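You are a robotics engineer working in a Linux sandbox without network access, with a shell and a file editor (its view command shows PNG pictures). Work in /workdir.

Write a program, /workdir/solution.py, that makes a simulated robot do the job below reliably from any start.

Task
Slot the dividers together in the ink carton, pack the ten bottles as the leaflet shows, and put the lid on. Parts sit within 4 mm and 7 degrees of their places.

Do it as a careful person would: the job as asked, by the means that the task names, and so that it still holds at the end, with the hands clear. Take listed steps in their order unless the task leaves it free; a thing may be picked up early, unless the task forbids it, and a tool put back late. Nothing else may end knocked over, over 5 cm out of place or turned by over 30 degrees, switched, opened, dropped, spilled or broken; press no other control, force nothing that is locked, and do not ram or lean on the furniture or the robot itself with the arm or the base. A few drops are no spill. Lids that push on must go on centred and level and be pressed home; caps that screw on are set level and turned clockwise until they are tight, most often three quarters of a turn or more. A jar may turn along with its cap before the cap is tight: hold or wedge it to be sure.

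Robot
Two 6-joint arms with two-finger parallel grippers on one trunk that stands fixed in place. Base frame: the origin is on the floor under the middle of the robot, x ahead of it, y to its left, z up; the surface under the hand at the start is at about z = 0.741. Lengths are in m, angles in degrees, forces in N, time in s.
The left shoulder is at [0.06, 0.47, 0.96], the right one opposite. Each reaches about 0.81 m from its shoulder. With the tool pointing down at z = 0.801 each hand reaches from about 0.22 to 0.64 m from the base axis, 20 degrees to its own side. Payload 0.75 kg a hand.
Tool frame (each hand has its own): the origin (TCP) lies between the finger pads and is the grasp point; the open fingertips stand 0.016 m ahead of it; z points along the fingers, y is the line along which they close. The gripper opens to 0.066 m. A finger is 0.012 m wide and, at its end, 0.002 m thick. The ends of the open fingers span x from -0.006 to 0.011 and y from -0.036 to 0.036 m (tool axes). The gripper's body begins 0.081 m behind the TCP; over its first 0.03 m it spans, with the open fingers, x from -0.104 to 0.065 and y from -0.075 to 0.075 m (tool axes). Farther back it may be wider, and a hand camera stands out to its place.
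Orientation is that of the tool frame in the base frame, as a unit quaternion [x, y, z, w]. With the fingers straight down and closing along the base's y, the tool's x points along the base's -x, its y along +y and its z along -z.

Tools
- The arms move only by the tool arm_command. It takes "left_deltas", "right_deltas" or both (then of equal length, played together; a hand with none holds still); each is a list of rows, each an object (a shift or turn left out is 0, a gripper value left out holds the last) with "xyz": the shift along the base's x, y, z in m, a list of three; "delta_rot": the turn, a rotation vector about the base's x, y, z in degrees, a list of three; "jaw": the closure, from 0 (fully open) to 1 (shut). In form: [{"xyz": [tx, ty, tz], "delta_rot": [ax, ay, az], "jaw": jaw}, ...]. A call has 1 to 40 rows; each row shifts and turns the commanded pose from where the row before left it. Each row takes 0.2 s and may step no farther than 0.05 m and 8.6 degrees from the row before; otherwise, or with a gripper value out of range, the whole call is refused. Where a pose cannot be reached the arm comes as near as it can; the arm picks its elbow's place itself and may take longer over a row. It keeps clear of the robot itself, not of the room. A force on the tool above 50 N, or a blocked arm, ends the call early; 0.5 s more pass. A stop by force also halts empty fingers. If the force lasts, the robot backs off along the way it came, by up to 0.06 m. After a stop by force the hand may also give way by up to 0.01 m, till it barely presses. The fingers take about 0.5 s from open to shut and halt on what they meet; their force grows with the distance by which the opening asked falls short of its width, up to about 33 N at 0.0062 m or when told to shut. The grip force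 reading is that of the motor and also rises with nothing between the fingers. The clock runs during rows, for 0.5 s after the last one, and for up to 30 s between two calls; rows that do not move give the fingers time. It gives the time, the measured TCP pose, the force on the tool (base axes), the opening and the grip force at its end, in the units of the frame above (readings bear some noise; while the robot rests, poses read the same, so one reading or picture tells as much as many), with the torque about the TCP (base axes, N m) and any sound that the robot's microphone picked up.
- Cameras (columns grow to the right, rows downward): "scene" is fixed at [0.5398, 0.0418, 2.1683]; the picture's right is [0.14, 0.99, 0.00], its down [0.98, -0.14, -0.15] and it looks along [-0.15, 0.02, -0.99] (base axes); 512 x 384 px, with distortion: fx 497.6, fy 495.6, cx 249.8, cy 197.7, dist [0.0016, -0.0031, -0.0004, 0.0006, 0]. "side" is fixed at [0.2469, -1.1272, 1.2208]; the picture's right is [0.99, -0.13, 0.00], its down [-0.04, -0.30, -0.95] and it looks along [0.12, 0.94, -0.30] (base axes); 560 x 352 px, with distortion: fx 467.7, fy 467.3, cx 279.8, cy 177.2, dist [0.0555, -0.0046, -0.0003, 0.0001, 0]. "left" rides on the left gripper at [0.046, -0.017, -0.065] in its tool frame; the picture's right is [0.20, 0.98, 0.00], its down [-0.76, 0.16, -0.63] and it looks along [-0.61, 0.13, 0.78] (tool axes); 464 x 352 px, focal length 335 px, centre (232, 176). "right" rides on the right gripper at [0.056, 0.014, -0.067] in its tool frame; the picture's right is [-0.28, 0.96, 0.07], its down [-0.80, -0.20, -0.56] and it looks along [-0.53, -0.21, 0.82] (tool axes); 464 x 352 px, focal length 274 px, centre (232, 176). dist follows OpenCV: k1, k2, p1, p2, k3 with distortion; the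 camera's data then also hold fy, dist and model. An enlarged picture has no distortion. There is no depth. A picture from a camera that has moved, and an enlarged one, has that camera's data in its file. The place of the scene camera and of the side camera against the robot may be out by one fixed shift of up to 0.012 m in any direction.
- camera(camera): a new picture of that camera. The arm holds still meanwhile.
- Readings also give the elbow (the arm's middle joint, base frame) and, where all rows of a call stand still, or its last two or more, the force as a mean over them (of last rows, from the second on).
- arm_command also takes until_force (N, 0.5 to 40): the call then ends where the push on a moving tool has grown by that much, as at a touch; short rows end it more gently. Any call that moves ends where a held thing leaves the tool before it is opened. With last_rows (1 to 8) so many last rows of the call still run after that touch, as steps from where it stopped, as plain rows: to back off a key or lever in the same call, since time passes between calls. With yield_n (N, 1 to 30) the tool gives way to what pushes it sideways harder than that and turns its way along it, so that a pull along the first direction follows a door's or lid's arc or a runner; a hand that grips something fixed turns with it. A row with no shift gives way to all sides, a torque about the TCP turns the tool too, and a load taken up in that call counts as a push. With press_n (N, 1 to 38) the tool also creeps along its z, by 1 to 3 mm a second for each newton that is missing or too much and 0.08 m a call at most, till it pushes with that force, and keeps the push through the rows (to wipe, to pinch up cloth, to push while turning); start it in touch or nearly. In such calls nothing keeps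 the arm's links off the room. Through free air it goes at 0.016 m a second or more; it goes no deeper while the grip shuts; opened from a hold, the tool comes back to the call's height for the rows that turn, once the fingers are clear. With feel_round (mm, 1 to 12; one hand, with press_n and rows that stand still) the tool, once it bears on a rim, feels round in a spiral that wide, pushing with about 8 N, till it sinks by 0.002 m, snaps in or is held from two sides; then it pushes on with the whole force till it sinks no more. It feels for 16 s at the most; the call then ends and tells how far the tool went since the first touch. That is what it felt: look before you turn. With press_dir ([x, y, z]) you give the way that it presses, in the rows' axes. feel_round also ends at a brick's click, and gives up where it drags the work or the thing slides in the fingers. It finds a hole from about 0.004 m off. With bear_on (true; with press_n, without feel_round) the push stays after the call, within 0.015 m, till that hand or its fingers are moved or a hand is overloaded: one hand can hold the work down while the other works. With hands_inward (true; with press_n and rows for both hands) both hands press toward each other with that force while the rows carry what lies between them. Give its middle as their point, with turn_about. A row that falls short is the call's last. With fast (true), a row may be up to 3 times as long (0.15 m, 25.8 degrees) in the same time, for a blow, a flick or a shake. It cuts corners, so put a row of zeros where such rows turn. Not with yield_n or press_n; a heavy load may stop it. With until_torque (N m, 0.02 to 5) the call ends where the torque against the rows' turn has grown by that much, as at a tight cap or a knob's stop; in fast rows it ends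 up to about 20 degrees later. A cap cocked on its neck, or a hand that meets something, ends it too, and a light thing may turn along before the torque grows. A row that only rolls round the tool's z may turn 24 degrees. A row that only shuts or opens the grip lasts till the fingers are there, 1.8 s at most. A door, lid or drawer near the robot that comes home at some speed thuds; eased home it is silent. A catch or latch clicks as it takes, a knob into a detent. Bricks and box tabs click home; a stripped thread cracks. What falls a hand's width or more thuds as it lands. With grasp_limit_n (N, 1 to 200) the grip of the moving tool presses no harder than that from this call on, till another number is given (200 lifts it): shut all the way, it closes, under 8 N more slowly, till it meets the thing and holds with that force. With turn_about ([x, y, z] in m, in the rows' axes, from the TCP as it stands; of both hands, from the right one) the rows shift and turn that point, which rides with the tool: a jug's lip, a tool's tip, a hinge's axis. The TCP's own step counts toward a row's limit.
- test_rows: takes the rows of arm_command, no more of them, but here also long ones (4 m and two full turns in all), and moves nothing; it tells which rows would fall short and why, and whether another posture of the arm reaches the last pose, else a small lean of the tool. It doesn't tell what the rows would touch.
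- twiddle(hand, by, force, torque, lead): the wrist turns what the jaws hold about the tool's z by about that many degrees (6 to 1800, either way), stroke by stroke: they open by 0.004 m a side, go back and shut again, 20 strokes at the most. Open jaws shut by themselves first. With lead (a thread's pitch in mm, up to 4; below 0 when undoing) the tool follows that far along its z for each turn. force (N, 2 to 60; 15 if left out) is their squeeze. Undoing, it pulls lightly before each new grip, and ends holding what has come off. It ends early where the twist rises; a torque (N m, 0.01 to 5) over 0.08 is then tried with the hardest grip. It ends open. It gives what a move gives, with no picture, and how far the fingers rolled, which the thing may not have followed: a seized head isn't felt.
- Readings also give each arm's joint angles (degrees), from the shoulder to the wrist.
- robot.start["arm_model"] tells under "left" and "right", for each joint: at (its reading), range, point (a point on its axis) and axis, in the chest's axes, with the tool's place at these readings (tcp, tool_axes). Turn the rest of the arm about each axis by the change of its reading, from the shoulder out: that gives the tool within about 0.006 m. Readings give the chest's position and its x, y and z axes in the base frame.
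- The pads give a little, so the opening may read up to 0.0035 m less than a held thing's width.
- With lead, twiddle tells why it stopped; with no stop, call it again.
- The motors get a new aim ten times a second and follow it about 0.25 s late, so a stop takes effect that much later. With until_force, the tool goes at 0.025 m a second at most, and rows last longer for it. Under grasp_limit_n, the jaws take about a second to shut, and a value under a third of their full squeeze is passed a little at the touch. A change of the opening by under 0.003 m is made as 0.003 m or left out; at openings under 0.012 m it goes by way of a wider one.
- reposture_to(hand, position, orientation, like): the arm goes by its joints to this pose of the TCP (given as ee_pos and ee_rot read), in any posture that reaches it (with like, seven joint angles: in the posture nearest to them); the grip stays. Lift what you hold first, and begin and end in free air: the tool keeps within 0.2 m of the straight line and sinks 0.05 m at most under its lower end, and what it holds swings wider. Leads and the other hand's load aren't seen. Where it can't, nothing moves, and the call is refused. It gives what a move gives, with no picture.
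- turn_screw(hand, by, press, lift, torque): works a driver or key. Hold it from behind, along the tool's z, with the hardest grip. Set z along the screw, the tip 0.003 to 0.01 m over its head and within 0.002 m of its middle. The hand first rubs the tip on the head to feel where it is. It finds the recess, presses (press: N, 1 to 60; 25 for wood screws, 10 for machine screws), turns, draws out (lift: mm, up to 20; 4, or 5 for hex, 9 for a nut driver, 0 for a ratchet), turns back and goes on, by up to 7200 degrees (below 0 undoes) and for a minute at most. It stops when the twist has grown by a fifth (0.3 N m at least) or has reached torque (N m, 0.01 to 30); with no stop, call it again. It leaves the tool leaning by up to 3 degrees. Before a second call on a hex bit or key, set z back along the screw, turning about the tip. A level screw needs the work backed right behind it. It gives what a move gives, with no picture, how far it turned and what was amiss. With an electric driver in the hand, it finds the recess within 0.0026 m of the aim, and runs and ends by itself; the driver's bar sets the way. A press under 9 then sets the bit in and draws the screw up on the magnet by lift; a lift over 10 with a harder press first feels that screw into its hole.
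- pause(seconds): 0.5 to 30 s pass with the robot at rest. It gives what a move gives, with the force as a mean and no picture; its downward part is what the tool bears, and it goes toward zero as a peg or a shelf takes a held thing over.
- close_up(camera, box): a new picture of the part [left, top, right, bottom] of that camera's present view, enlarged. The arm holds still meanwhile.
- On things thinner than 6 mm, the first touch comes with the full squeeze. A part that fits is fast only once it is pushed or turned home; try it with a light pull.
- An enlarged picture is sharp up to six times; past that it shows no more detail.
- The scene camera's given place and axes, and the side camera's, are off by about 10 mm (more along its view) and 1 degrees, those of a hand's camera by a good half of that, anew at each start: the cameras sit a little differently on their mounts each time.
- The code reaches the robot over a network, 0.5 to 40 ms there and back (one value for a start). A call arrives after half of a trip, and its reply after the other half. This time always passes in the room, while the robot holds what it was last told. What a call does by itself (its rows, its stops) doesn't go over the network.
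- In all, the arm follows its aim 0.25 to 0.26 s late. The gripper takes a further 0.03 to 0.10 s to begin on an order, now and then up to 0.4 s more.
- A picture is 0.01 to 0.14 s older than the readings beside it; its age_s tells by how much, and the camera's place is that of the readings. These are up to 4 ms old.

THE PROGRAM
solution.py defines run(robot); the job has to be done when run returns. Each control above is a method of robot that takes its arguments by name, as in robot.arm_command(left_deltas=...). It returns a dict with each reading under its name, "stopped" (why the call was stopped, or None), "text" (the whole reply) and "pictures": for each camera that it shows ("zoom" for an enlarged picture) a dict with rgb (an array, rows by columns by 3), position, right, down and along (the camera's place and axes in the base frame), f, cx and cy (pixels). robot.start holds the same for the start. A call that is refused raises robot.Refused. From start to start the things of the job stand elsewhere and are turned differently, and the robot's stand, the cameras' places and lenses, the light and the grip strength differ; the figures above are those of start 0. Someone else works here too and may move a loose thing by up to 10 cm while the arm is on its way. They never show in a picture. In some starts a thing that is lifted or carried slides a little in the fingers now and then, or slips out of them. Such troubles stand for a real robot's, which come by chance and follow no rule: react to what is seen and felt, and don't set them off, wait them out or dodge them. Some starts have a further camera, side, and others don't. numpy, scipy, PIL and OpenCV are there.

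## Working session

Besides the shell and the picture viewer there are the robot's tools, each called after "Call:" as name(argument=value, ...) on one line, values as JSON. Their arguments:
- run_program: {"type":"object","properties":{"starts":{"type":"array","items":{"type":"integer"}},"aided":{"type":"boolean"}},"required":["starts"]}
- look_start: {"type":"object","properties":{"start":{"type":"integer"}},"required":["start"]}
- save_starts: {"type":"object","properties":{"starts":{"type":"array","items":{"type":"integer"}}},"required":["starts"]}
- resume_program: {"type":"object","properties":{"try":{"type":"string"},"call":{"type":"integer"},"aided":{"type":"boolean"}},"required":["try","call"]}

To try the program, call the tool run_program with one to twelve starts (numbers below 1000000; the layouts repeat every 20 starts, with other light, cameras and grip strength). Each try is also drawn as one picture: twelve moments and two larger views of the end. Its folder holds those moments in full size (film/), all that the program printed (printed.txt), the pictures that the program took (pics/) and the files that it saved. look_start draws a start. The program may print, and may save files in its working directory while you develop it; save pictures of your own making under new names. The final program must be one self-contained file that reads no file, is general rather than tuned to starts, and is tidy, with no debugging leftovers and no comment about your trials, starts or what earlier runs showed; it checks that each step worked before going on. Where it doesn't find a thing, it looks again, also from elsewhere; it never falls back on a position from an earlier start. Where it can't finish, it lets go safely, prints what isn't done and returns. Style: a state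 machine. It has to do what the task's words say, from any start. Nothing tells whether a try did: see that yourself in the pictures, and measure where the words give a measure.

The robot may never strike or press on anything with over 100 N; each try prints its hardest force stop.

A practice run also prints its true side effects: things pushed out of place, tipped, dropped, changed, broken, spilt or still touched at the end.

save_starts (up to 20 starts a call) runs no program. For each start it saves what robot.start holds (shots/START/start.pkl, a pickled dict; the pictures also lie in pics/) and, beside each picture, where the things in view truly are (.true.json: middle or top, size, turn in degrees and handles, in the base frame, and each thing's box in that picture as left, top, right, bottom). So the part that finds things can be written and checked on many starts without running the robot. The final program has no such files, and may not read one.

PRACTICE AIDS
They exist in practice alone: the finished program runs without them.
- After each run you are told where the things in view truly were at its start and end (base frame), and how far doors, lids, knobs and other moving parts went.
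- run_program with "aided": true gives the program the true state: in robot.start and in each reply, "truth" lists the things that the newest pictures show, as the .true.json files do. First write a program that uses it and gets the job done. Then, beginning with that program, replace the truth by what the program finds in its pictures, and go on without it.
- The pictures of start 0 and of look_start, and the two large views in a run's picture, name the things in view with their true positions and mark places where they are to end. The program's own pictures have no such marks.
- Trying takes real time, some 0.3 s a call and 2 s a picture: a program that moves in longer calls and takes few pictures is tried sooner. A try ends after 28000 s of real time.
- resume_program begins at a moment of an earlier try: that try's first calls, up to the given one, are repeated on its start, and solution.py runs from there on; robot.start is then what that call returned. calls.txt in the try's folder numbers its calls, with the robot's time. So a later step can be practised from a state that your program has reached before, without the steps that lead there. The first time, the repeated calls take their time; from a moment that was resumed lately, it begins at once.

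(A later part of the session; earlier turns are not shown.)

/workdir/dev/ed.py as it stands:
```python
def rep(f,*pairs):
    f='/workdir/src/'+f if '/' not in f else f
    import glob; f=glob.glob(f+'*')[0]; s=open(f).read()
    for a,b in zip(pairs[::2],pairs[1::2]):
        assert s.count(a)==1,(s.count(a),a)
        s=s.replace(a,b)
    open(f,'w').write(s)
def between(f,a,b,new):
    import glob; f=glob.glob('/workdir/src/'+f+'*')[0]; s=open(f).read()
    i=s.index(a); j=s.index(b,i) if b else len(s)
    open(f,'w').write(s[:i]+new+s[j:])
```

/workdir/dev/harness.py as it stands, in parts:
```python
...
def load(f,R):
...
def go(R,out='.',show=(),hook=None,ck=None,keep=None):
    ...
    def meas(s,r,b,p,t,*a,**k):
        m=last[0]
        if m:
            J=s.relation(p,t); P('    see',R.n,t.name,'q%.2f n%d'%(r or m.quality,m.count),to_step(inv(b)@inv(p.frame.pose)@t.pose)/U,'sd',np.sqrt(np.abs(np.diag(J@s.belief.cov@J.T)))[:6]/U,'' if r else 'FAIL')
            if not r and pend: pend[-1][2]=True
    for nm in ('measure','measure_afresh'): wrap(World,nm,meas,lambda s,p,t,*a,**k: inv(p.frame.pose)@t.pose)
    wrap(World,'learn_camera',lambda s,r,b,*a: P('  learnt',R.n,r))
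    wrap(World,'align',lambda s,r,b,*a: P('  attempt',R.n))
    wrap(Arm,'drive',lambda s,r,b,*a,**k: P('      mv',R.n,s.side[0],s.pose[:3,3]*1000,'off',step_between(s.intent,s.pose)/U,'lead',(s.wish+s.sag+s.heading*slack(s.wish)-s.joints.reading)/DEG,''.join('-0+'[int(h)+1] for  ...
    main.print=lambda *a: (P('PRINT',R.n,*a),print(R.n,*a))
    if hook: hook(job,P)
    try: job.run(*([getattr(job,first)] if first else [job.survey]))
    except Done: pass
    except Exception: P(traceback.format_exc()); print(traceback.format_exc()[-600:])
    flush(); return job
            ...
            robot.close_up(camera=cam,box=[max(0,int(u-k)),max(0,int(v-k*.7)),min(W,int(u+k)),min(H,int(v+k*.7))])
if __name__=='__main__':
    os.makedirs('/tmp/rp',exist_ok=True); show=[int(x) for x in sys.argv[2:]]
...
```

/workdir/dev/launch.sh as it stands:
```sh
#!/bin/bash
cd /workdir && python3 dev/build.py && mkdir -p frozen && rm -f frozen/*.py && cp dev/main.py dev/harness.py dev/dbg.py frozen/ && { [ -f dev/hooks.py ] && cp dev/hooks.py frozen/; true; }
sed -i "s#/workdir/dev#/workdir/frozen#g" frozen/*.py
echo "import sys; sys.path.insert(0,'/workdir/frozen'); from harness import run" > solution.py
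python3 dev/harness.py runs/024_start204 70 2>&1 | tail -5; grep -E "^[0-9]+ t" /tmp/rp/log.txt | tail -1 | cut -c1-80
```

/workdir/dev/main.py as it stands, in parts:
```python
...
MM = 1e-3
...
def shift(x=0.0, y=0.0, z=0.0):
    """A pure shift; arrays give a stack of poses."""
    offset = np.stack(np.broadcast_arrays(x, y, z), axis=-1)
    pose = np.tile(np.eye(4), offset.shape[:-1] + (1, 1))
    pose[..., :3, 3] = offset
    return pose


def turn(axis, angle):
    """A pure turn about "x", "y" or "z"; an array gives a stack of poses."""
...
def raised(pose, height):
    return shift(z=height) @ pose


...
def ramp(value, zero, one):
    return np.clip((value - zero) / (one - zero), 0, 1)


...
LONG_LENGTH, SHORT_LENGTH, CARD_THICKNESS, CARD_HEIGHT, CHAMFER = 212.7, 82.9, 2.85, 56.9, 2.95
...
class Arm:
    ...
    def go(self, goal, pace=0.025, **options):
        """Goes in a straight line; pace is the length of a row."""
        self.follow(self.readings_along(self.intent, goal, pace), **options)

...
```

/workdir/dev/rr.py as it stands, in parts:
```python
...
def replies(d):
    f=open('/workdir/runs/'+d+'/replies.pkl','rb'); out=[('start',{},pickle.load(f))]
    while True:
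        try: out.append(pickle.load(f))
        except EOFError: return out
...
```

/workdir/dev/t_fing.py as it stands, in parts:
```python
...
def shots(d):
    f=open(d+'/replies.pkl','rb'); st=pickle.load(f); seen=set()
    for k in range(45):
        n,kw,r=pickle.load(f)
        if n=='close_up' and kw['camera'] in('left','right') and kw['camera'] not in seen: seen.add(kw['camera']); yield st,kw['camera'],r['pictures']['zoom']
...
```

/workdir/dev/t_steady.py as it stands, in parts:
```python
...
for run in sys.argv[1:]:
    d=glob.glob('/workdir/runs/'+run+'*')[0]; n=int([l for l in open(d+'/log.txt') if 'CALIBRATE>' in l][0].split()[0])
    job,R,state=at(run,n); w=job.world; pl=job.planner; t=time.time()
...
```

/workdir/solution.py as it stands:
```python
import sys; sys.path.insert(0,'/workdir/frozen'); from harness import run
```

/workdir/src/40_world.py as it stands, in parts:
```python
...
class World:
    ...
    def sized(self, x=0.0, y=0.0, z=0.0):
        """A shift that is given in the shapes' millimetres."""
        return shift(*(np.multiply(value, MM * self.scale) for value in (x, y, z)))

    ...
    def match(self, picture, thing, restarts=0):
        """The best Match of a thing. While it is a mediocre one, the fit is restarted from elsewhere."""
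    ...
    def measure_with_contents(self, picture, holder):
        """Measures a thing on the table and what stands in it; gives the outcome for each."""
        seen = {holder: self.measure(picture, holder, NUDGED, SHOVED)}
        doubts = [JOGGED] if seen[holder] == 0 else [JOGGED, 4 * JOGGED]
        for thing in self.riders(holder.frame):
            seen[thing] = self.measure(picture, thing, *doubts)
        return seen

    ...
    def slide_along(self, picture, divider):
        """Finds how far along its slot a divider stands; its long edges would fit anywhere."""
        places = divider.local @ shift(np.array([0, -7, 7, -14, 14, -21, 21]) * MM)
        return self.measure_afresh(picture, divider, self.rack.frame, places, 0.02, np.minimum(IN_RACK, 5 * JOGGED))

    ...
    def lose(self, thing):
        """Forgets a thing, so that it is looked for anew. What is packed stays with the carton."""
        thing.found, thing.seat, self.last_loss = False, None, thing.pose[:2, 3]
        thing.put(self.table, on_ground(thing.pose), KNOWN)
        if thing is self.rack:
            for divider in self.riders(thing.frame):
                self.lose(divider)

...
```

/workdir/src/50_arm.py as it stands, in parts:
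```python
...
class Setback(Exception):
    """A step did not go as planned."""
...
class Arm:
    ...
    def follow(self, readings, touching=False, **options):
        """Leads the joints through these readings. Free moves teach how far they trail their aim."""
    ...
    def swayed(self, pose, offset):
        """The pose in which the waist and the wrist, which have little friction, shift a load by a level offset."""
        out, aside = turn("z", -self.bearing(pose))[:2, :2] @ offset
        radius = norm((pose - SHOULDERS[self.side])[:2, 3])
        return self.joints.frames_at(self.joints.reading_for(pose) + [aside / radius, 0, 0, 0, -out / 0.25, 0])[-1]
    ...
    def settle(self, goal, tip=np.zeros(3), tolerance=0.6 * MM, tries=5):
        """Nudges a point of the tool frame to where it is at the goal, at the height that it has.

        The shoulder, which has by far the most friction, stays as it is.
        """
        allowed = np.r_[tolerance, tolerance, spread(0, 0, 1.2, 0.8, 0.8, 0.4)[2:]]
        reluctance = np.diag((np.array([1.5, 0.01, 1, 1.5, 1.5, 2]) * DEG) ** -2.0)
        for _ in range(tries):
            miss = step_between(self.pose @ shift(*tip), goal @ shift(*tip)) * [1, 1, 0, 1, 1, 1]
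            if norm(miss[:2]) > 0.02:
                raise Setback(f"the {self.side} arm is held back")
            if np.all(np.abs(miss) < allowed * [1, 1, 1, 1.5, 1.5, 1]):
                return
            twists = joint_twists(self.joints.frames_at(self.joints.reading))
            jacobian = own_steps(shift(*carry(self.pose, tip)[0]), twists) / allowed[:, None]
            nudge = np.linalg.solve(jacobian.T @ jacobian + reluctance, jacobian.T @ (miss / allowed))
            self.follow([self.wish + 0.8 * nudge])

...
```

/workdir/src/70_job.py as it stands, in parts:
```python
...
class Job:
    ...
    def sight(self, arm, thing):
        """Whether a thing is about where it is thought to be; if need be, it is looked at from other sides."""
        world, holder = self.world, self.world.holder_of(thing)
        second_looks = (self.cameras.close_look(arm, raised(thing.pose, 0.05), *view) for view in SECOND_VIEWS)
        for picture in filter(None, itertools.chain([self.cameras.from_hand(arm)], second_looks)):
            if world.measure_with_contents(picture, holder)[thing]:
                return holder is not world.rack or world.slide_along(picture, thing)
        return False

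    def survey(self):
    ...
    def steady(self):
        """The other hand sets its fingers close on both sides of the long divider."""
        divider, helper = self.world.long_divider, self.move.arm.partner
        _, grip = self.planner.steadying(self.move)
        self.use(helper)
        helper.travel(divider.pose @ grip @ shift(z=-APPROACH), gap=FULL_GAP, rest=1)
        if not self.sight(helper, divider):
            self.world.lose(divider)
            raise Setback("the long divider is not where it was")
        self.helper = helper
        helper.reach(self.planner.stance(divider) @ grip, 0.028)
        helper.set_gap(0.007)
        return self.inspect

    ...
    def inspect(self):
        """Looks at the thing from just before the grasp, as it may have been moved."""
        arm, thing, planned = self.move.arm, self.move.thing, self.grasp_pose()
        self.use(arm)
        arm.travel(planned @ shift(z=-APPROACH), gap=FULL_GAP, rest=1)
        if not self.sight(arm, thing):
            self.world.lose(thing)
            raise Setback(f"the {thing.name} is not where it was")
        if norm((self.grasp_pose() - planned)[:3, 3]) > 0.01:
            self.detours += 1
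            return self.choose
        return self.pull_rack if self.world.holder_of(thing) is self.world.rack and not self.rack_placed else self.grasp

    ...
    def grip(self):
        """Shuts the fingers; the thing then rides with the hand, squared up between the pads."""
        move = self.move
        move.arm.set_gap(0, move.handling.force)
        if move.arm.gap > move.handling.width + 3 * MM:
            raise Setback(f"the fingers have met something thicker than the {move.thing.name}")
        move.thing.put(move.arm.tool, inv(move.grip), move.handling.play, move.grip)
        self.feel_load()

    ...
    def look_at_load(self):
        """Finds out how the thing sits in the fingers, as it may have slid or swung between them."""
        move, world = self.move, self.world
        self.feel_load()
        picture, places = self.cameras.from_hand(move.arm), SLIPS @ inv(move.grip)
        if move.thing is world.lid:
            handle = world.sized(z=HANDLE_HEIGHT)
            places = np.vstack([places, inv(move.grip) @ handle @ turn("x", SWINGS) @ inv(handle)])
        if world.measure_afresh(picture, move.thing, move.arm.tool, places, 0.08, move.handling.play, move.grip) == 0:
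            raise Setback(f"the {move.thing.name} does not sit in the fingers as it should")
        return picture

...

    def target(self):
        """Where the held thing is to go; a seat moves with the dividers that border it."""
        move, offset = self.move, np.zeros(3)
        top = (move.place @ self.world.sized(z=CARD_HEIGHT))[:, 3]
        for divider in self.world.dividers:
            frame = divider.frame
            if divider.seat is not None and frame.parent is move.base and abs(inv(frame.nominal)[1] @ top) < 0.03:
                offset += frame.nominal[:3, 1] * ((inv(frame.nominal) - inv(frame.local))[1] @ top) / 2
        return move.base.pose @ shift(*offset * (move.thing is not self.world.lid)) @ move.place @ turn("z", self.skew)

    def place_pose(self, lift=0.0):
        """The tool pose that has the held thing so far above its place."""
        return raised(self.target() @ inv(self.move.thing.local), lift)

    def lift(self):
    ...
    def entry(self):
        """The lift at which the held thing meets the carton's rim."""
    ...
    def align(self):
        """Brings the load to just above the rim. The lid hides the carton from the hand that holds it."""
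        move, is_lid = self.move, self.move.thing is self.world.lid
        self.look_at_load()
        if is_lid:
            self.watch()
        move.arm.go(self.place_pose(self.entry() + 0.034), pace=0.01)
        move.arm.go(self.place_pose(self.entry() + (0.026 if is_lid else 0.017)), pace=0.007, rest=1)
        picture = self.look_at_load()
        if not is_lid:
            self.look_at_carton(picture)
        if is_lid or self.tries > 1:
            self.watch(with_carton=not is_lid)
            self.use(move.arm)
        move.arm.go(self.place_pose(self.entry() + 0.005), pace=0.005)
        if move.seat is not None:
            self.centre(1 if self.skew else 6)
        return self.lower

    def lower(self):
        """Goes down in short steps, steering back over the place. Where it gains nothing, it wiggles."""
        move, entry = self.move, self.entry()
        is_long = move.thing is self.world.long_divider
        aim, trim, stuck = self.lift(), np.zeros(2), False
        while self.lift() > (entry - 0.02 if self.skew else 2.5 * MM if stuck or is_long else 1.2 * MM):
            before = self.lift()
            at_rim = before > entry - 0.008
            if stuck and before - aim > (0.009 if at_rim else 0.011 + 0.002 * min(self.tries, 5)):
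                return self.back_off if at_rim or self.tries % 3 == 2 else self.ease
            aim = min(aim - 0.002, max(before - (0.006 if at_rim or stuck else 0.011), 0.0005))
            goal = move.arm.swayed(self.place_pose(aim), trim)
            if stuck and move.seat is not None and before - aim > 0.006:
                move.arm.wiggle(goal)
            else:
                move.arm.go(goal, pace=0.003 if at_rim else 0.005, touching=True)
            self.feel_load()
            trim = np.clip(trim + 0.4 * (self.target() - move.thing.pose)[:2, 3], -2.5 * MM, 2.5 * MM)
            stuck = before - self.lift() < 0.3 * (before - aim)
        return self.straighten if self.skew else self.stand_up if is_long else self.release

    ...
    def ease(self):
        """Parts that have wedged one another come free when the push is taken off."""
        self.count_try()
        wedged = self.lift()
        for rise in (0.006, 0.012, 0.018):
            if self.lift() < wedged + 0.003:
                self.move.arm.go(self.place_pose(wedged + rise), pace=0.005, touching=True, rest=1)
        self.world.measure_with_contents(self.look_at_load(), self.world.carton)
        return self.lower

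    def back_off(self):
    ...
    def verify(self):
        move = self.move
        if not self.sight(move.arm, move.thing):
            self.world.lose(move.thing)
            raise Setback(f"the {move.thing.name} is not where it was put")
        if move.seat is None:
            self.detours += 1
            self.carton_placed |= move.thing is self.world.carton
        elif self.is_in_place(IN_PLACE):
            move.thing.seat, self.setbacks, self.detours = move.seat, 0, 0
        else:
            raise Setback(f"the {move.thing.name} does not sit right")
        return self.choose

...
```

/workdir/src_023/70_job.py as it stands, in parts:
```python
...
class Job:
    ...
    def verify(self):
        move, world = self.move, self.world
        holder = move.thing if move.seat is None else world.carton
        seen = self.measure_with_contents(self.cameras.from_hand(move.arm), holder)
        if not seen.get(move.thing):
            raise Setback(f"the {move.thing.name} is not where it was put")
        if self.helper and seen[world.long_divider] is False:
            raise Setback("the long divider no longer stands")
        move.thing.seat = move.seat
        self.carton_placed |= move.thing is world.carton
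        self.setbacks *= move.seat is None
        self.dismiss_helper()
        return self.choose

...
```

```bash
cd /workdir/dev; export OMP_NUM_THREADS=1; python3 - <<'E'
from ed import *
rep('70','(0.026 if is_lid else 0.017)','0.017')
E
cat > fin.py <<'E'
"""fin.py RUN...: true final offsets in the carton"""
import sys,glob,pickle,numpy as np
def truths(d):
    f=open(d+'/replies.pkl','rb'); pickle.load(f); n=0
    while True:
        try: r=pickle.load(f)[2]; n+=1
        except EOFError: return
        if r.get('truth'): yield n,r['truth']
def rel(T):
    c=[u for u in T if 'carton' in u['name']]
    if not c: return []
    c=c[0]; a=np.radians(c['turn']); R=np.array([[np.cos(a),np.sin(a)],[-np.sin(a),np.cos(a)]]); out=[]
    if c['size'][0]<c['size'][1]: R=R[::-1]*[[1],[-1]]
    s=max(c['size'][:2])/.22
    for u in T:
        p=R@np.subtract(u['centre'],c['centre'])[:2]*1000
        if u is c or abs(p[0])>110 or abs(p[1])>45 or u['centre'][2]-c['centre'][2]>.03: continue
        if 'bottle' in u['name']: e=(p[0]-43.35*s*round(p[0]/43.35/s),abs(p[1])-21.8*s); y=0
        elif 'short' in u['name']: e=(p[0]-43.35*s*(np.floor(p[0]/43.35/s)+.5),p[1]); y=(u['turn']-c['turn']+45)%90-45
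        else: e=p; y=(u['turn']-c['turn']+45)%90-45
        out.append((u['name'],p,np.hypot(*e),y,u['tilt']))
    return out
if __name__=='__main__':
  for d in sorted(sum([glob.glob('/workdir/runs/'+a+'*') for a in sys.argv[1:]],[])):
    best=[]
    for n,T in truths(d):
        o=rel(T)
        if len(o)>=len(best): best=o
    f=lambda k:[x for x in sorted(best,key=lambda x:x[1][0]) if k in x[0]]
    print(d[-3:],len(best),'bottles max %.1f'%max([x[2] for x in f('bottle')]+[0]),'tilt',max([x[4] for x in best]+[0]),'long',['%.1f/%.0f'%x[2:4] for x in f('long')],'short',' '.join('%.1f/%.0f'%x[2:4] for x in f('short')))
E
python3 - <<'E'
import pickle
print(pickle.load(open('/workdir/runs/030_start301/replies.pkl','rb'))['truth'][:3])
E
python3 fin.py 030
```

```text
[{'name': 'ink carton', 'centre': [0.481, 0.105, 0.76], 'size': [0.212, 0.087, 0.061], 'yaw': 44.0, 'tilt': 0, 'foot_top_z': [0.73, 0.791]}, {'name': 'long divider', 'centre': [0.495, 0.354, 0.765], 'size': [0.205, 0.003, 0.055], 'yaw': -97.0, 'tilt': 0, 'foot_top_z': [0.738, 0.793]}, {'name': 'short divider', 'centre': [0.359, 0.369, 0.765], 'size': [0.08, 0.003, 0.055], 'yaw': 83.0, 'tilt': 0, 'foot_top_z': [0.738, 0.793]}]Traceback (most recent call last):
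  File "/workdir/dev/fin.py", line 27, in <module>
    o=rel(T)
  File "/workdir/dev/fin.py", line 12, in rel
    c=c[0]; a=np.radians(c['turn']); R=np.array([[np.cos(a),np.sin(a)],[-np.sin(a),np.cos(a)]]); out=[]
                         ~^^^^^^^^
KeyError: 'turn'
```

```bash
cd /workdir/dev; export OMP_NUM_THREADS=1; sed -i "s/'turn'/'yaw'/g" fin.py; python3 fin.py 030; python3 - <<'E'
from fin import *
for run in ('030_start301','030_start303'):
    last=None; print(run)
    L={int(l.split()[0]):l.split()[2] for l in open('../runs/'+run+'/log.txt') if l[0].isdigit()}
    for n,T in truths('../runs/'+run):
        o=sorted(rel(T),key=lambda x:x[1][0]); y=[x[3] for x in o if 'short' in x[0]]
        if y and (last is None or len(y)!=len(last) or np.abs(np.subtract(y,last)).max()>=2): print(' ',n,L[min(k for k in L if k>=n)] if n<=max(L) else '',len(o),y); last=y
E
```

```text
300 15 bottles max 1.9 tilt 0 long ['0.0/0'] short 0.6/0 0.4/0 0.9/0 0.6/0
301 15 bottles max 2.6 tilt 0 long ['0.0/0'] short 0.5/1 0.2/-2 0.2/-2 0.6/-5
302 9 bottles max 7.4 tilt 1 long ['1.4/1'] short 0.9/1 0.9/-2 0.5/4 1.0/22
303 15 bottles max 4.1 tilt 0 long ['1.0/-1'] short 1.7/4 1.2/0 0.9/0 1.6/-2
305 4 bottles max 0.0 tilt 90 long ['13.0/0'] short 0.7/1 14.9/0 20.5/0
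308 15 bottles max 2.0 tilt 0 long ['1.0/0'] short 0.6/0 0.9/0 1.0/-1 1.1/0
309 1 bottles max 0.0 tilt 0 long ['1.0/0'] short 
311 15 bottles max 2.3 tilt 2 long ['1.4/0'] short 1.0/0 1.0/-1 1.0/1 1.0/-3
314 15 bottles max 2.4 tilt 0 long ['0.0/0'] short 0.4/-2 0.3/0 0.3/0 0.4/1
315 15 bottles max 2.0 tilt 1 long ['1.0/0'] short 0.5/0 0.9/-1 0.3/3 1.0/-2
316 15 bottles max 3.5 tilt 0 long ['0.0/0'] short 0.1/-5 0.5/-5 0.9/3 1.1/3
317 15 bottles max 3.0 tilt 0 long ['1.0/0'] short 0.8/0 1.7/-2 0.8/0 0.2/0
030_start301
  155 LOWER>release 2 [0.0]
  191 LOWER>release 3 [0.0, 1.0]
  220 LOWER>release 4 [0.0, 0.0, 0.0]
  247 LOWER>release 5 [0.0, 0.0, 0.0, 0.0]
  546 ALIGN>lower 10 [1.0, -3.0, 0.0, 0.0]
  550 LOWER>release 10 [1.0, -3.0, 2.0, 0.0]
  584 LOWER>release 11 [1.0, -3.0, 2.0, -10.0]
  611 LOWER>release 12 [1.0, -2.0, 1.0, -8.0]
  613 LOWER>release 12 [1.0, -2.0, -2.0, -7.0]
  677 ALIGN>lower 14 [1.0, -2.0, -2.0, -5.0]
030_start303
  131 LOWER>release 2 [0.0]
  165 LOWER>release 3 [0.0, 0.0]
  196 LOWER>release 4 [0.0, 0.0, 0.0]
  226 LOWER>release 5 [1.0, 1.0, 0.0, 1.0]
  461 LOWER>release 13 [-1.0, 0.0, 0.0, 0.0]
  561 CARRY>align 15 [2.0, 1.0, 0.0, -2.0]
  574 CARRY>align 15 [4.0, 0.0, 0.0, -2.0]
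```

```bash
cd /workdir/dev; export OMP_NUM_THREADS=1; cat > low.py <<'E'
"""low.py RUN...: true lateral offset (radial, tangential) of bottles/shorts from their seats while being lowered"""
from fin import *
import re
A=[]
for d in sorted(sum([glob.glob('/workdir/runs/'+a+'*') for a in sys.argv[1:] if a[0]!='-'],[])):
    T=dict(truths(d))
    for l in open(d+'/log.txt'):
        m=re.match(r'(\d+) t\d+ CHOOSE\w*>\w+ (\w)\w+ (.*) cost .*-> seat \[(\S+) (\S+) .* tilt (\d+)',l)
        if m: side,name,seat,tl=m[2],m[3],np.array([float(m[4]),float(m[5])]),m[6]
        if 'CHOOSE' in l and '-> table' in l: name=''
        if 'ALIGN>lower' in l: a=int(l.split()[0])
        if 'LOWER>release' in l and ('bottle' in name or 'short' in name):
            b=int(l.split()[0]); E=[]
            for n in range(a,b+2):
                if n not in T: continue
                c=[u for u in T[n] if 'carton' in u['name']]
                us=[u for u in T[n] if u['name'].split()[-1]==name.split()[-1] and 'long' not in u['name']]
                if not c or not us: continue
                c=c[0]; y=np.radians(c['yaw']); R=np.array([[np.cos(y),-np.sin(y)],[np.sin(y),np.cos(y)]])
                if n==a: u=max(us,key=lambda u:u['centre'][2])
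                else: u=min(us,key=lambda v:np.linalg.norm(np.subtract(v['centre'],u['centre'])))
                p=np.subtract(u['centre'],c['centre'])[:2]*1000; e=min((p-R@seat,p+R@seat),key=np.linalg.norm)
                r=np.subtract(u['centre'][:2],[.06,.47 if side=='l' else -.47]); r/=np.linalg.norm(r); E.append((e@r,e@[-r[1],r[0]]))
            E=np.array(E)
            if len(E)>3 and np.abs(E).max()<10:
                A.append((name,E))
                if '-v' in sys.argv and np.hypot(*E.T).max()>3: print(d[-3:],a,side,name[:5],tl,' '.join('%.0f,%.0f'%tuple(e) for e in E).replace('-0','0'))
for k in ('bottle','short'):
    X=np.array([[np.interp(np.linspace(0,len(E)-1,9),range(len(E)),E[:,j]) for j in (0,1)] for n,E in A if k in n])
    print(k,len(X)); np.set_printoptions(precision=1,suppress=True); print('mean',X.mean(0)); print('sd',X.std(0))
E
python3 low.py 030_start30[01358] 030_start31 -v
```

```text
301 549 l black 5 1,-1 3,-1 2,-1 0,-1 -1,-1 0,0 -2,0 0,0 0,0
301 677 l blue  20 0,-1 3,0 3,0 1,1 1,1 0,2 0,2
303 517 r red b 15 0,1 3,1 2,1 2,1 1,1 2,0 0,2 1,1 1,1 2,1 2,1
305 221 l short 0 1,0 1,1 -1,1 -1,1 -1,1 0,0 -1,1 -1,0 -1,0 0,-4
311 269 l short 10 -1,1 3,-2 3,-2 2,-1 2,-1 2,-1 -1,-1 1,0 1,0
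314 494 r blue  10 1,-1 3,-2 3,-2 1,-1 -1,-1 0,-1 0,-1 1,-2
315 613 r red b 10 -1,1 1,1 4,0 1,0 1,0 0,0 1,0 1,0
316 218 l short 0 0,-1 3,-2 1,-1 1,0 0,0 1,1 0,0 -1,1
316 277 l red b 10 -2,0 3,-1 2,-1 3,0 1,0 1,0 -1,0 -1,0
316 336 r red b 30 -1,-2 0,0 -2,0 0,-1 -3,-2 -3,-2 -4,-2
316 366 r red b 20 1,1 5,1 -2,-1 4,-1 3,1 1,0 2,1 2,0 2,0 1,0
316 462 r blue  10 -3,0 3,1 2,1 1,1 2,1 2,1 1,1 1,1 0,0 1,0
317 318 r red b 20 -1,0 -3,1 -1,0 -1,0 -1,0 -1,0 0,0 0,0
bottle 90
mean [[-0.2  0.5  0.4  0.5  0.3  0.1  0.1  0.2  0.1]
 [-0.  -0.  -0.1 -0.1 -0.1  0.  -0.1 -0.  -0.1]]
sd [[0.9 1.3 1.2 1.1 1.1 0.9 1.1 1.1 1.2]
 [0.8 0.9 0.9 0.9 0.9 0.8 0.8 0.9 0.9]]
short 39
mean [[-0.2  0.1  0.   0.   0.   0.1 -0.2 -0.1 -0.1]
 [-0.2 -0.2 -0.2 -0.2  0.  -0.   0.1  0.1  0. ]]
sd [[0.7 0.9 0.8 0.6 0.7 0.7 0.6 0.7 0.7]
 [0.6 0.9 0.9 0.9 0.8 0.7 0.6 0.7 1. ]]
```

```bash
cd /workdir/runs; for a in "316 331 343" "316 361 375" "315 610 620" "301 579 588"; do set -- $a; awk -v a=$2 -v b=$3 '$1=="mv" && $2>=a && $2<=b || $1>=a && $1<=b && /ALIGN|LOWER/' 030_start$1/log.txt | sed 's/^ *//;s/ gap.*//'; echo; done
```

```text
mv 331 r [330.3 99.8 873.5] off [-0.4 -0.5 -2.4 -0.2 0.2 -0.2] lead [-0.2 -1 0 0.1 -0.1 -0.5] -+++--
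mv 332 r [331.6 98.6 870.4] off [0.7 -1.6 -3.2 -0.6 0.3 0.1] lead [0 -1.1 0.2 -0.3 -0.4 0.2] -+++--
mv 333 r [331.7 98.7 868.3] off [0.4 -1.3 -2.2 -0.7 0 0] lead [0.2 -1.4 0.5 -0.3 -1 0.6] +++--+
mv 334 r [331.1 101.9 866.9] off [-0.2 1.7 -1.4 0.4 -0.2 -0.2] lead [0.1 -1.3 0.4 0.1 -0.4 -0.1] +++--+
mv 335 r [329.6 102 865.2] off [-1.5 0.9 -1.6 -0.2 0.3 0.5] lead [0 -1.3 -0.1 -0.3 0 0.4] ++-++-
mv 336 r [332.2 100.3 863] off [1.1 -0.8 -2.2 -0.4 -0.1 -0.1] lead [-0.1 -1.4 0.2 -0.3 -0.3 0.6] -+--++
336 t486 ALIGN>lower est [1.6 0.8 48.5 -0.2 -0.8 0] true-est [0.5 0.7 -0.5] tilt 1
mv 337 r [331.6 101.6 858.2] off [0.5 1.3 1.2 0.4 -0.1 0] lead [-0.1 -4.2 1 -0.4 -0.5 0.6] --+--+
mv 338 r [331 99.9 845.7] off [0 0.2 -1.2 0.5 0 -0.3] lead [-0.1 -1.2 0.3 -0.1 0 -0.1] -++--+
mv 339 r [332.4 100.7 832.9] off [1.3 1.1 -1.5 0.5 0 -0.3] lead [0 -1.5 0.8 -0.1 -0.1 0] -++--+
mv 340 r [331.7 98.3 820.2] off [0.9 -1.1 -1.3 0.3 0 -0.5] lead [0 -1.1 0.2 0.1 -0.1 -0.4] -++--+
mv 341 r [332 98.4 815.2] off [1.7 -1.7 0.5 -0.1 -0.2 -0.3] lead [0 -1 0.4 0.2 -0.6 0.1] -++--+
341 t491 LOWER>release est [2.7 1.2 0.8 0.2 -0.2 -0.3] true-est [1 -0.5 -0.8] tilt 1
mv 342 r [332.6 97.8 815.7] off [2.3 -2.3 1 -0.2 -0.3 -0.5] lead [0 -0.9 0.5 0.4 -0.9 -0.1] -++--+
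mv 343 r [321.7 87.1 844.7] off [0.9 -1.2 3 0.5 -0.2 -0.1] lead [0.2 -3.1 -0.3 0 0.6 0.2] +-+-++

mv 361 r [289.9 101.9 873.9] off [-0.1 -0.5 -0.5 -0.4 0.1 0.4] lead [-0.1 -0.9 0.2 0.2 -0.2 0.2] -+++--
mv 362 r [290 101.6 871.3] off [-0.1 -0.8 -2.7 -0.1 0.2 0] lead [0 -0.9 -0.2 0 0.1 0.3] -+++-+
mv 363 r [290.3 101.5 870.9] off [0.2 -0.8 -0.4 -0.2 0.1 0] lead [0.2 -0.9 -0.2 -0.1 -0.1 0.4] +++--+
mv 364 r [290.1 101.4 869.2] off [-0.1 -0.9 -1.8 -0.3 0 0] lead [0.2 -1 -0.3 0 -0.2 0.4] +++--+
mv 365 r [289.4 101.7 867.8] off [-0.8 -0.6 -1.5 -0.3 0.1 0] lead [0.1 -0.9 -0.3 0 -0.4 0.3] +++--+
mv 366 r [289.9 102.8 866.4] off [-0.1 0.5 -1.4 -0.3 0.1 0] lead [-0.1 -1.3 0.3 0 -0.8 0.4] -++--+
366 t521 ALIGN>lower est [-1.2 -0.4 53.1 -0.1 -0.4 0] true-est [0.6 -0.3 -0.1] tilt 1
mv 367 r [291.1 105.6 867.2] off [1.1 3.2 6.8 0.8 -0.2 0.2] lead [-0.1 -3.9 1.1 -0.1 -0.9 0.7] --+--+
mv 368 r [290.8 100.1 855.6] off [1 -0.8 -2.5 -0.2 0.3 -0.4] lead [0 -1.5 0.5 -0.1 -0.9 0.3] -++--+
mv 369 r [292.4 103.6 847.9] off [2.9 1.6 3.5 0.6 -0.2 -0.4] lead [0.1 -1.1 0.8 0.1 -0.6 0.1] -++--+
mv 370 r [290.1 103.8 839.8] off [1.5 2.4 3.2 0.8 -0.2 -0.1] lead [0.1 -0.9 0.3 0 -0.1 0.2] +++--+
mv 371 r [290.6 102.8 830.1] off [1.9 2.1 1.8 0.6 -0.3 -0.1] lead [0.1 -1.1 0.5 0.2 -0.2 0.2] +++--+
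mv 372 r [290.3 103.3 819.3] off [1.8 2.6 0.8 0.5 -0.2 -0.1] lead [0.2 -1.3 0.9 0.1 -0.5 0.3] +++--+
mv 373 r [290.4 103.4 815.4] off [2 3 2.3 0.7 -0.2 -0.1] lead [0.2 -1.2 0.8 0.1 -0.4 0.3] +++--+
mv 374 r [290.7 103.7 813.9] off [2.4 3.2 2.8 0.9 -0.4 -0.1] lead [0.2 -1 0.6 0.2 -0.1 0.2] +++--+
374 t531 LOWER>release est [-2.9 0.9 0.6 0.2 0.2 -0.1] true-est [0.9 -0.4 -0.5] tilt 0
mv 375 r [291.1 104 814.8] off [2.8 3.5 3.7 0.9 -0.5 -0.2] lead [0.2 -1.1 0.9 0.3 -0.3 0] +++--+

mv 610 r [347.2 39.1 870.2] off [-0.1 -0.3 -0.7 -0.1 0 -0.1] lead [0.1 -0.7 -1 0.2 0.2 -0.6] +++---
mv 611 r [346.7 39.4 870] off [-0.5 -0.1 -0.2 0 0.2 0] lead [0.1 -0.7 -1 0.3 0.1 -0.5] ++++--
mv 612 r [346.7 39.4 870] off [-0.4 -0.2 0 -0.1 0.1 0] lead [0.1 -0.7 -1 0.2 0 -0.6] ++++--
mv 613 r [346.5 39.1 868.1] off [-0.6 -0.5 -1.9 -0.3 0.2 0.1] lead [0.1 -0.9 -1 0.2 -0.1 -0.5] ++++--
613 t838 ALIGN>lower est [-1.1 0 54.5 -0.1 0.2 0] true-est [-0.7 -0.8 -0.4] tilt 0
mv 614 r [347.5 40.9 860.7] off [0.2 1.2 -1.4 0 0 0.1] lead [0.1 -1.1 -0.4 0.2 -0.3 -0.4] ++++--
mv 615 r [348.3 42 852.9] off [1 2.7 3.3 0.7 -0.5 0.2] lead [0 -0.4 -0.7 0.3 0.4 -0.4] ++++--
mv 616 r [347.6 40.1 841.1] off [0.8 1.8 -0.6 0.3 -0.2 0.2] lead [0.1 -0.9 -0.6 0.3 0.2 -0.4] ++++--
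mv 617 r [348 40.6 832.2] off [1.3 2.4 2.4 0.3 -0.3 0.2] lead [0.1 -0.8 -0.1 0.2 -0.3 -0.3] ++++--
mv 618 r [347.3 39.9 823.4] off [0.9 1.9 2.5 0.4 -0.3 0.2] lead [0 -0.5 -0.6 0.2 0 -0.4] ++++--
mv 619 r [347.4 40 814.3] off [0.9 2.1 0.5 0.2 -0.2 0.2] lead [0 -0.8 -0.2 0.2 -0.1 -0.3] ++++--
619 t845 LOWER>release est [0.2 0.2 0.7 -0.2 0.2 0.2] true-est [0.3 -1.2 -0.6] tilt 0
mv 620 r [347.5 40.2 814.3] off [1 2.3 0.5 0.3 -0.3 0.2] lead [0 -0.8 -0.3 0.2 0 -0.3] ++++--

mv 579 r [372.2 16.8 869.9] off [-1.2 -1.9 -4.6 -0.8 0.5 -0.1] lead [-0.1 -0.9 -0.7 0 0.2 0.1] -+++-+
mv 580 r [373 17.9 870.2] off [-0.4 -0.5 0.1 -0.1 0.2 -0.2] lead [-0.1 -0.9 -0.6 0 0 -0.3] -+++--
mv 581 r [374 19.6 870.7] off [0.4 0.9 0.4 0.2 -0.1 -0.2] lead [-0.1 -0.9 -0.5 0 0.1 -0.5] -+++--
mv 582 r [373.8 19.2 869.7] off [0 0.1 -1 0 -0.1 0.3] lead [-0.1 -0.9 -0.6 -0.2 0.8 -0.2] -++-+-
582 t804 ALIGN>lower est [1.2 -0.2 55.6 0 0 0.2] true-est [-0.6 0.5 0.3] tilt 1
mv 583 r [374.6 19.8 869.1] off [0.9 1 5.3 0.2 -0.5 -0.1] lead [-0.2 -0.5 -0.3 0.2 0.1 -0.3] -++--+
mv 584 r [373.2 16.3 859.9] off [0 -2.1 -1.7 -0.6 -0.1 -0.1] lead [-0.2 -0.9 -0.8 0.3 0.1 -0.3] -++--+
mv 585 r [374.5 19.3 850.4] off [1.3 -0.3 1.4 -0.3 0 -0.2] lead [-0.1 -1 0.1 0.1 -0.5 -0.2] -++--+
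mv 586 r [374.7 20.4 841.5] off [1.9 0.8 2.1 0.1 -0.2 -0.2] lead [-0.1 -0.9 0 0 0 -0.2] -++--+
mv 587 r [374.4 19.1 831.8] off [1.9 0.1 1.4 0.1 -0.4 -0.3] lead [-0.1 -0.7 -0.5 0.2 0.4 -0.3] -++--+
mv 588 r [374.6 19 821.5] off [2.6 0 0.8 0.2 -0.5 -0.3] lead [0 -0.6 -0.6 0.2 0.7 -0.4] -++--+
```

```bash
cd /workdir/dev; export OMP_NUM_THREADS=1; python3 - <<'E'
from ed import *
rep('50','''            self.follow([self.wish + 0.8 * nudge])''','''            self.heading = self.heading * [1, 0, 1, 1, 1, 1]
            self.follow([self.wish + 0.8 * nudge])''')
between('70','''    def target(self)''','''    def place_pose(''','''    def target(self):
        """Where the held thing is to go. At the rim it gives way to the dividers that border its seat."""
        move, offset = self.move, np.zeros(3)
        top = (move.place @ self.world.sized(z=CARD_HEIGHT))[:, 3]
        for divider in self.world.dividers:
            frame = divider.frame
            if divider.seat is not None and frame.parent is move.base and abs(inv(frame.nominal)[1] @ top) < 0.03:
                offset += frame.nominal[:3, 1] * ((inv(frame.nominal) - inv(frame.local))[1] @ top) / 2
        offset *= ramp((move.thing.pose - move.base.pose)[2, 3], 0.02, 0.05) * (move.thing is not self.world.lid)
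        return move.base.pose @ shift(*offset) @ move.place @ turn("z", self.skew)

''')
rep('70','''        aim, trim, stuck = self.lift(), np.zeros(2), False
''','''        bottom = raised(move.arm.intent, (self.place_pose() - move.arm.intent)[2, 3])
        aim, trim, stuck = self.lift(), np.zeros(2), False
''','move.arm.swayed(self.place_pose(aim), trim)','move.arm.swayed(raised(bottom, aim), trim)','-2.5 * MM, 2.5 * MM)','-4 * MM, 4 * MM)',
'''        self.world.measure_with_contents(self.look_at_load(), self.world.carton)
''','''        self.world.measure_with_contents(self.look_at_load(), self.world.carton)
        self.move.arm.go(self.place_pose(self.lift()), touching=True)
''','self.place_pose(self.entry() + 0.005), pace=0.005','self.place_pose(self.entry() + 0.006), pace=0.005')
rep('70','''        move = self.move
        if not self.sight(move.arm, move.thing):
            self.world.lose(move.thing)
            raise Setback(f"the {move.thing.name} is not where it was put")
''','''        move, world = self.move, self.world
        self.sight(move.arm, move.thing)
        if move.thing in world.short_dividers and all(divider.seat is None for divider in world.short_dividers):
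            self.sight(move.arm, world.long_divider)
''','''            self.carton_placed |= move.thing is self.world.carton''','''            self.carton_placed |= move.thing is world.carton''',
'''        if not self.sight(helper, divider):
            self.world.lose(divider)
            raise Setback("the long divider is not where it was")
''','''        self.sight(helper, divider)
''','''        if not self.sight(arm, thing):
            self.world.lose(thing)
            raise Setback(f"the {thing.name} is not where it was")
''','''        self.sight(arm, thing)
''','''"""Whether a thing is about where it is thought to be; if need be, it is looked at from other sides."""''',
'''"""Checks that a thing is about where it is thought to be; if need be, from other sides too."""''',
'''            if world.measure_with_contents(picture, holder)[thing]:
                return holder is not world.rack or world.slide_along(picture, thing)
        return False
''','''            if (world.measure_with_contents(picture, holder)[thing]
                    and (holder is not world.rack or world.slide_along(picture, thing))):
                return
        world.lose(thing)
        raise Setback(f"the {thing.name} is not where it should be")
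''')
rep('/workdir/dev/harness',"int(h)+1","int(np.sign(h))+1")
E
./launch.sh
```

```text
2190 lines
51 Setback: the right arm is held back.
52 t134 RECOVER>survey 
```

```bash
cd /workdir; grep -E "CHOOSE" runs/030_start317/log.txt | tail -4 | cut -c1-80
```

```text
478 t658 CHOOSE>inspect left blue bottle cost 0.3 at [427.6 2] -> seat [-82.1 -2
510 t700 CHOOSE>inspect right blue bottle cost 0.7 at [388.4 -407.8] -> seat [-8
537 t737 CHOOSE>inspect left lid cost 1.7 at [692.2 458.1] -> seat [0 0 180] q [
624 t897 CHOOSE>finish 
```

Call:
run_program(starts=[418,419], aided=true)

```text
start 418: the program ran to its end; ended at 950 s after 682 calls; force stops 0; side effects: none; picture: runs/031_start418/film.png
truly, at the start (base frame, m): ink carton middle [0.462, 0.215, 0.778], turned -73.0 degrees; long divider middle [0.441, 0.465, 0.783], turned 121.0 degrees; short divider middle [0.322, 0.391, 0.783], turned 122.0 degrees; short divider middle [0.352, 0.409, 0.783], turned 122.0 degrees; short divider middle [0.382, 0.428, 0.783], turned 122.0 degrees; short divider middle [0.411, 0.447, 0.783], turned 122.0 degrees; ink bottle middle [0.331, -0.086, 0.789], turned -48.0 degrees; ink bottle middle [0.302, 0.232, 0.789], turned -126.0 degrees; ink bottle middle [0.583, -0.044, 0.789], turned -49.0 degrees; ink bottle middle [0.312, 0.106, 0.789], turned 111.0 degrees; ink bottle middle [0.428, -0.338, 0.789], turned 9.0 degrees; ink bottle middle [0.463, -0.123, 0.789], turned 88.0 degrees; ink bottle middle [0.546, 0.063, 0.789], turned -49.0 degrees; ink bottle middle [0.541, 0.235, 0.789], turned -15.0 degrees; ink bottle middle [0.369, -0.204, 0.789], turned 130.0 degrees; ink bottle middle [0.325, 0.025, 0.789], turned -98.0 degrees
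truly, at the end (base frame, m): ink carton middle [0.317, 0.033, 0.778], turned -92.0 degrees; long divider middle [0.317, 0.033, 0.779], turned 88.0 degrees; short divider middle [0.318, 0.054, 0.779], turned 178.0 degrees; short divider middle [0.316, -0.032, 0.779], turned 179.0 degrees; short divider middle [0.317, 0.011, 0.779], turned 178.0 degrees; short divider middle [0.319, 0.097, 0.779], turned 180.0 degrees; ink bottle middle [0.296, 0.078, 0.793], turned -69.0 degrees; ink bottle middle [0.342, 0.118, 0.793], turned -137.0 degrees; ink bottle middle [0.294, 0.033, 0.793], turned -50.0 degrees; ink bottle middle [0.338, -0.012, 0.793], turned 120.0 degrees; ink bottle middle [0.292, -0.052, 0.793], turned 38.0 degrees; ink bottle middle [0.297, 0.121, 0.793], turned 86.0 degrees; ink bottle middle [0.341, 0.075, 0.793], turned 29.0 degrees; ink bottle middle [0.339, 0.032, 0.793], turned -36.0 degrees; ink bottle middle [0.335, -0.052, 0.793], turned 137.0 degrees; ink bottle middle [0.294, -0.008, 0.793], turned -121.0 degrees
111 Setback: the carton is not where it should be.
134 Setback: the carton does not sit in the fingers as it should.
680 The carton is packed and its lid is on.
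packed 16 cpu 64

start 419: the program ran to its end; ended at 638 s after 435 calls; force stops 0; side effects: none; picture: runs/031_start419/film.png
truly, at the start (base frame, m): ink carton middle [0.547, 0.117, 0.766], turned 8.0 degrees; long divider middle [0.512, 0.364, 0.771], turned 77.0 degrees; short divider middle [0.377, 0.394, 0.771], turned 77.0 degrees; short divider middle [0.411, 0.387, 0.771], turned 77.0 degrees; short divider middle [0.444, 0.379, 0.771], turned 77.0 degrees; short divider middle [0.478, 0.372, 0.771], turned 76.0 degrees; ink bottle middle [0.555, -0.079, 0.776], turned 124.0 degrees; ink bottle middle [0.641, -0.075, 0.776], turned 69.0 degrees; ink bottle middle [0.388, 0.004, 0.776], turned -42.0 degrees; ink bottle middle [0.361, -0.382, 0.776], turned 7.0 degrees; ink bottle middle [0.57, -0.241, 0.776], turned -18.0 degrees; ink bottle middle [0.405, -0.233, 0.776], turned -13.0 degrees; ink bottle middle [0.631, -0.365, 0.776], turned -171.0 degrees; ink bottle middle [0.419, -0.106, 0.776], turned 54.0 degrees; ink bottle middle [0.517, -0.143, 0.776], turned -163.0 degrees; ink bottle middle [0.504, -0.23, 0.776], turned -112.0 degrees
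truly, at the end (base frame, m): ink carton middle [0.349, 0.058, 0.766], turned -88.0 degrees; long divider middle [0.337, 0.058, 0.741], turned 92.0 degrees; short divider middle [0.376, 0.394, 0.771], turned 78.0 degrees; short divider middle [0.41, 0.386, 0.771], turned 78.0 degrees; short divider middle [0.443, 0.379, 0.771], turned 78.0 degrees; short divider middle [0.477, 0.372, 0.771], turned 77.0 degrees; ink bottle middle [0.555, -0.079, 0.776], turned 124.0 degrees; ink bottle middle [0.641, -0.075, 0.776], turned 69.0 degrees; ink bottle middle [0.398, 0.253, 0.776], turned -22.0 degrees; ink bottle middle [0.361, -0.382, 0.776], turned 7.0 degrees; ink bottle middle [0.57, -0.241, 0.776], turned -18.0 degrees; ink bottle middle [0.405, -0.233, 0.776], turned -13.0 degrees; ink bottle middle [0.631, -0.365, 0.776], turned -171.0 degrees; ink bottle middle [0.419, -0.106, 0.776], turned 54.0 degrees; ink bottle middle [0.517, -0.143, 0.776], turned -163.0 degrees; ink bottle middle [0.504, -0.23, 0.776], turned -112.0 degrees
152 Setback: the long divider is not where it should be.
187 Setback: not found: long divider.
222 Setback: not found: long divider.
257 Setback: not found: long divider.
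292 Setback: not found: long divider.
327 Setback: not found: long divider.
362 Setback: not found: long divider.
397 Setback: not found: long divider.
432 Setback: not found: long divider.
433 Not done, not in place: long divider, short divider, short divider, short divider, short divider, blue bottle, blue bottle, red bottle, red bottle, red bottle, blue bottle, blue bottle, red bottle, black bottle, black bottle, lid.
packed 0 cpu 56
```

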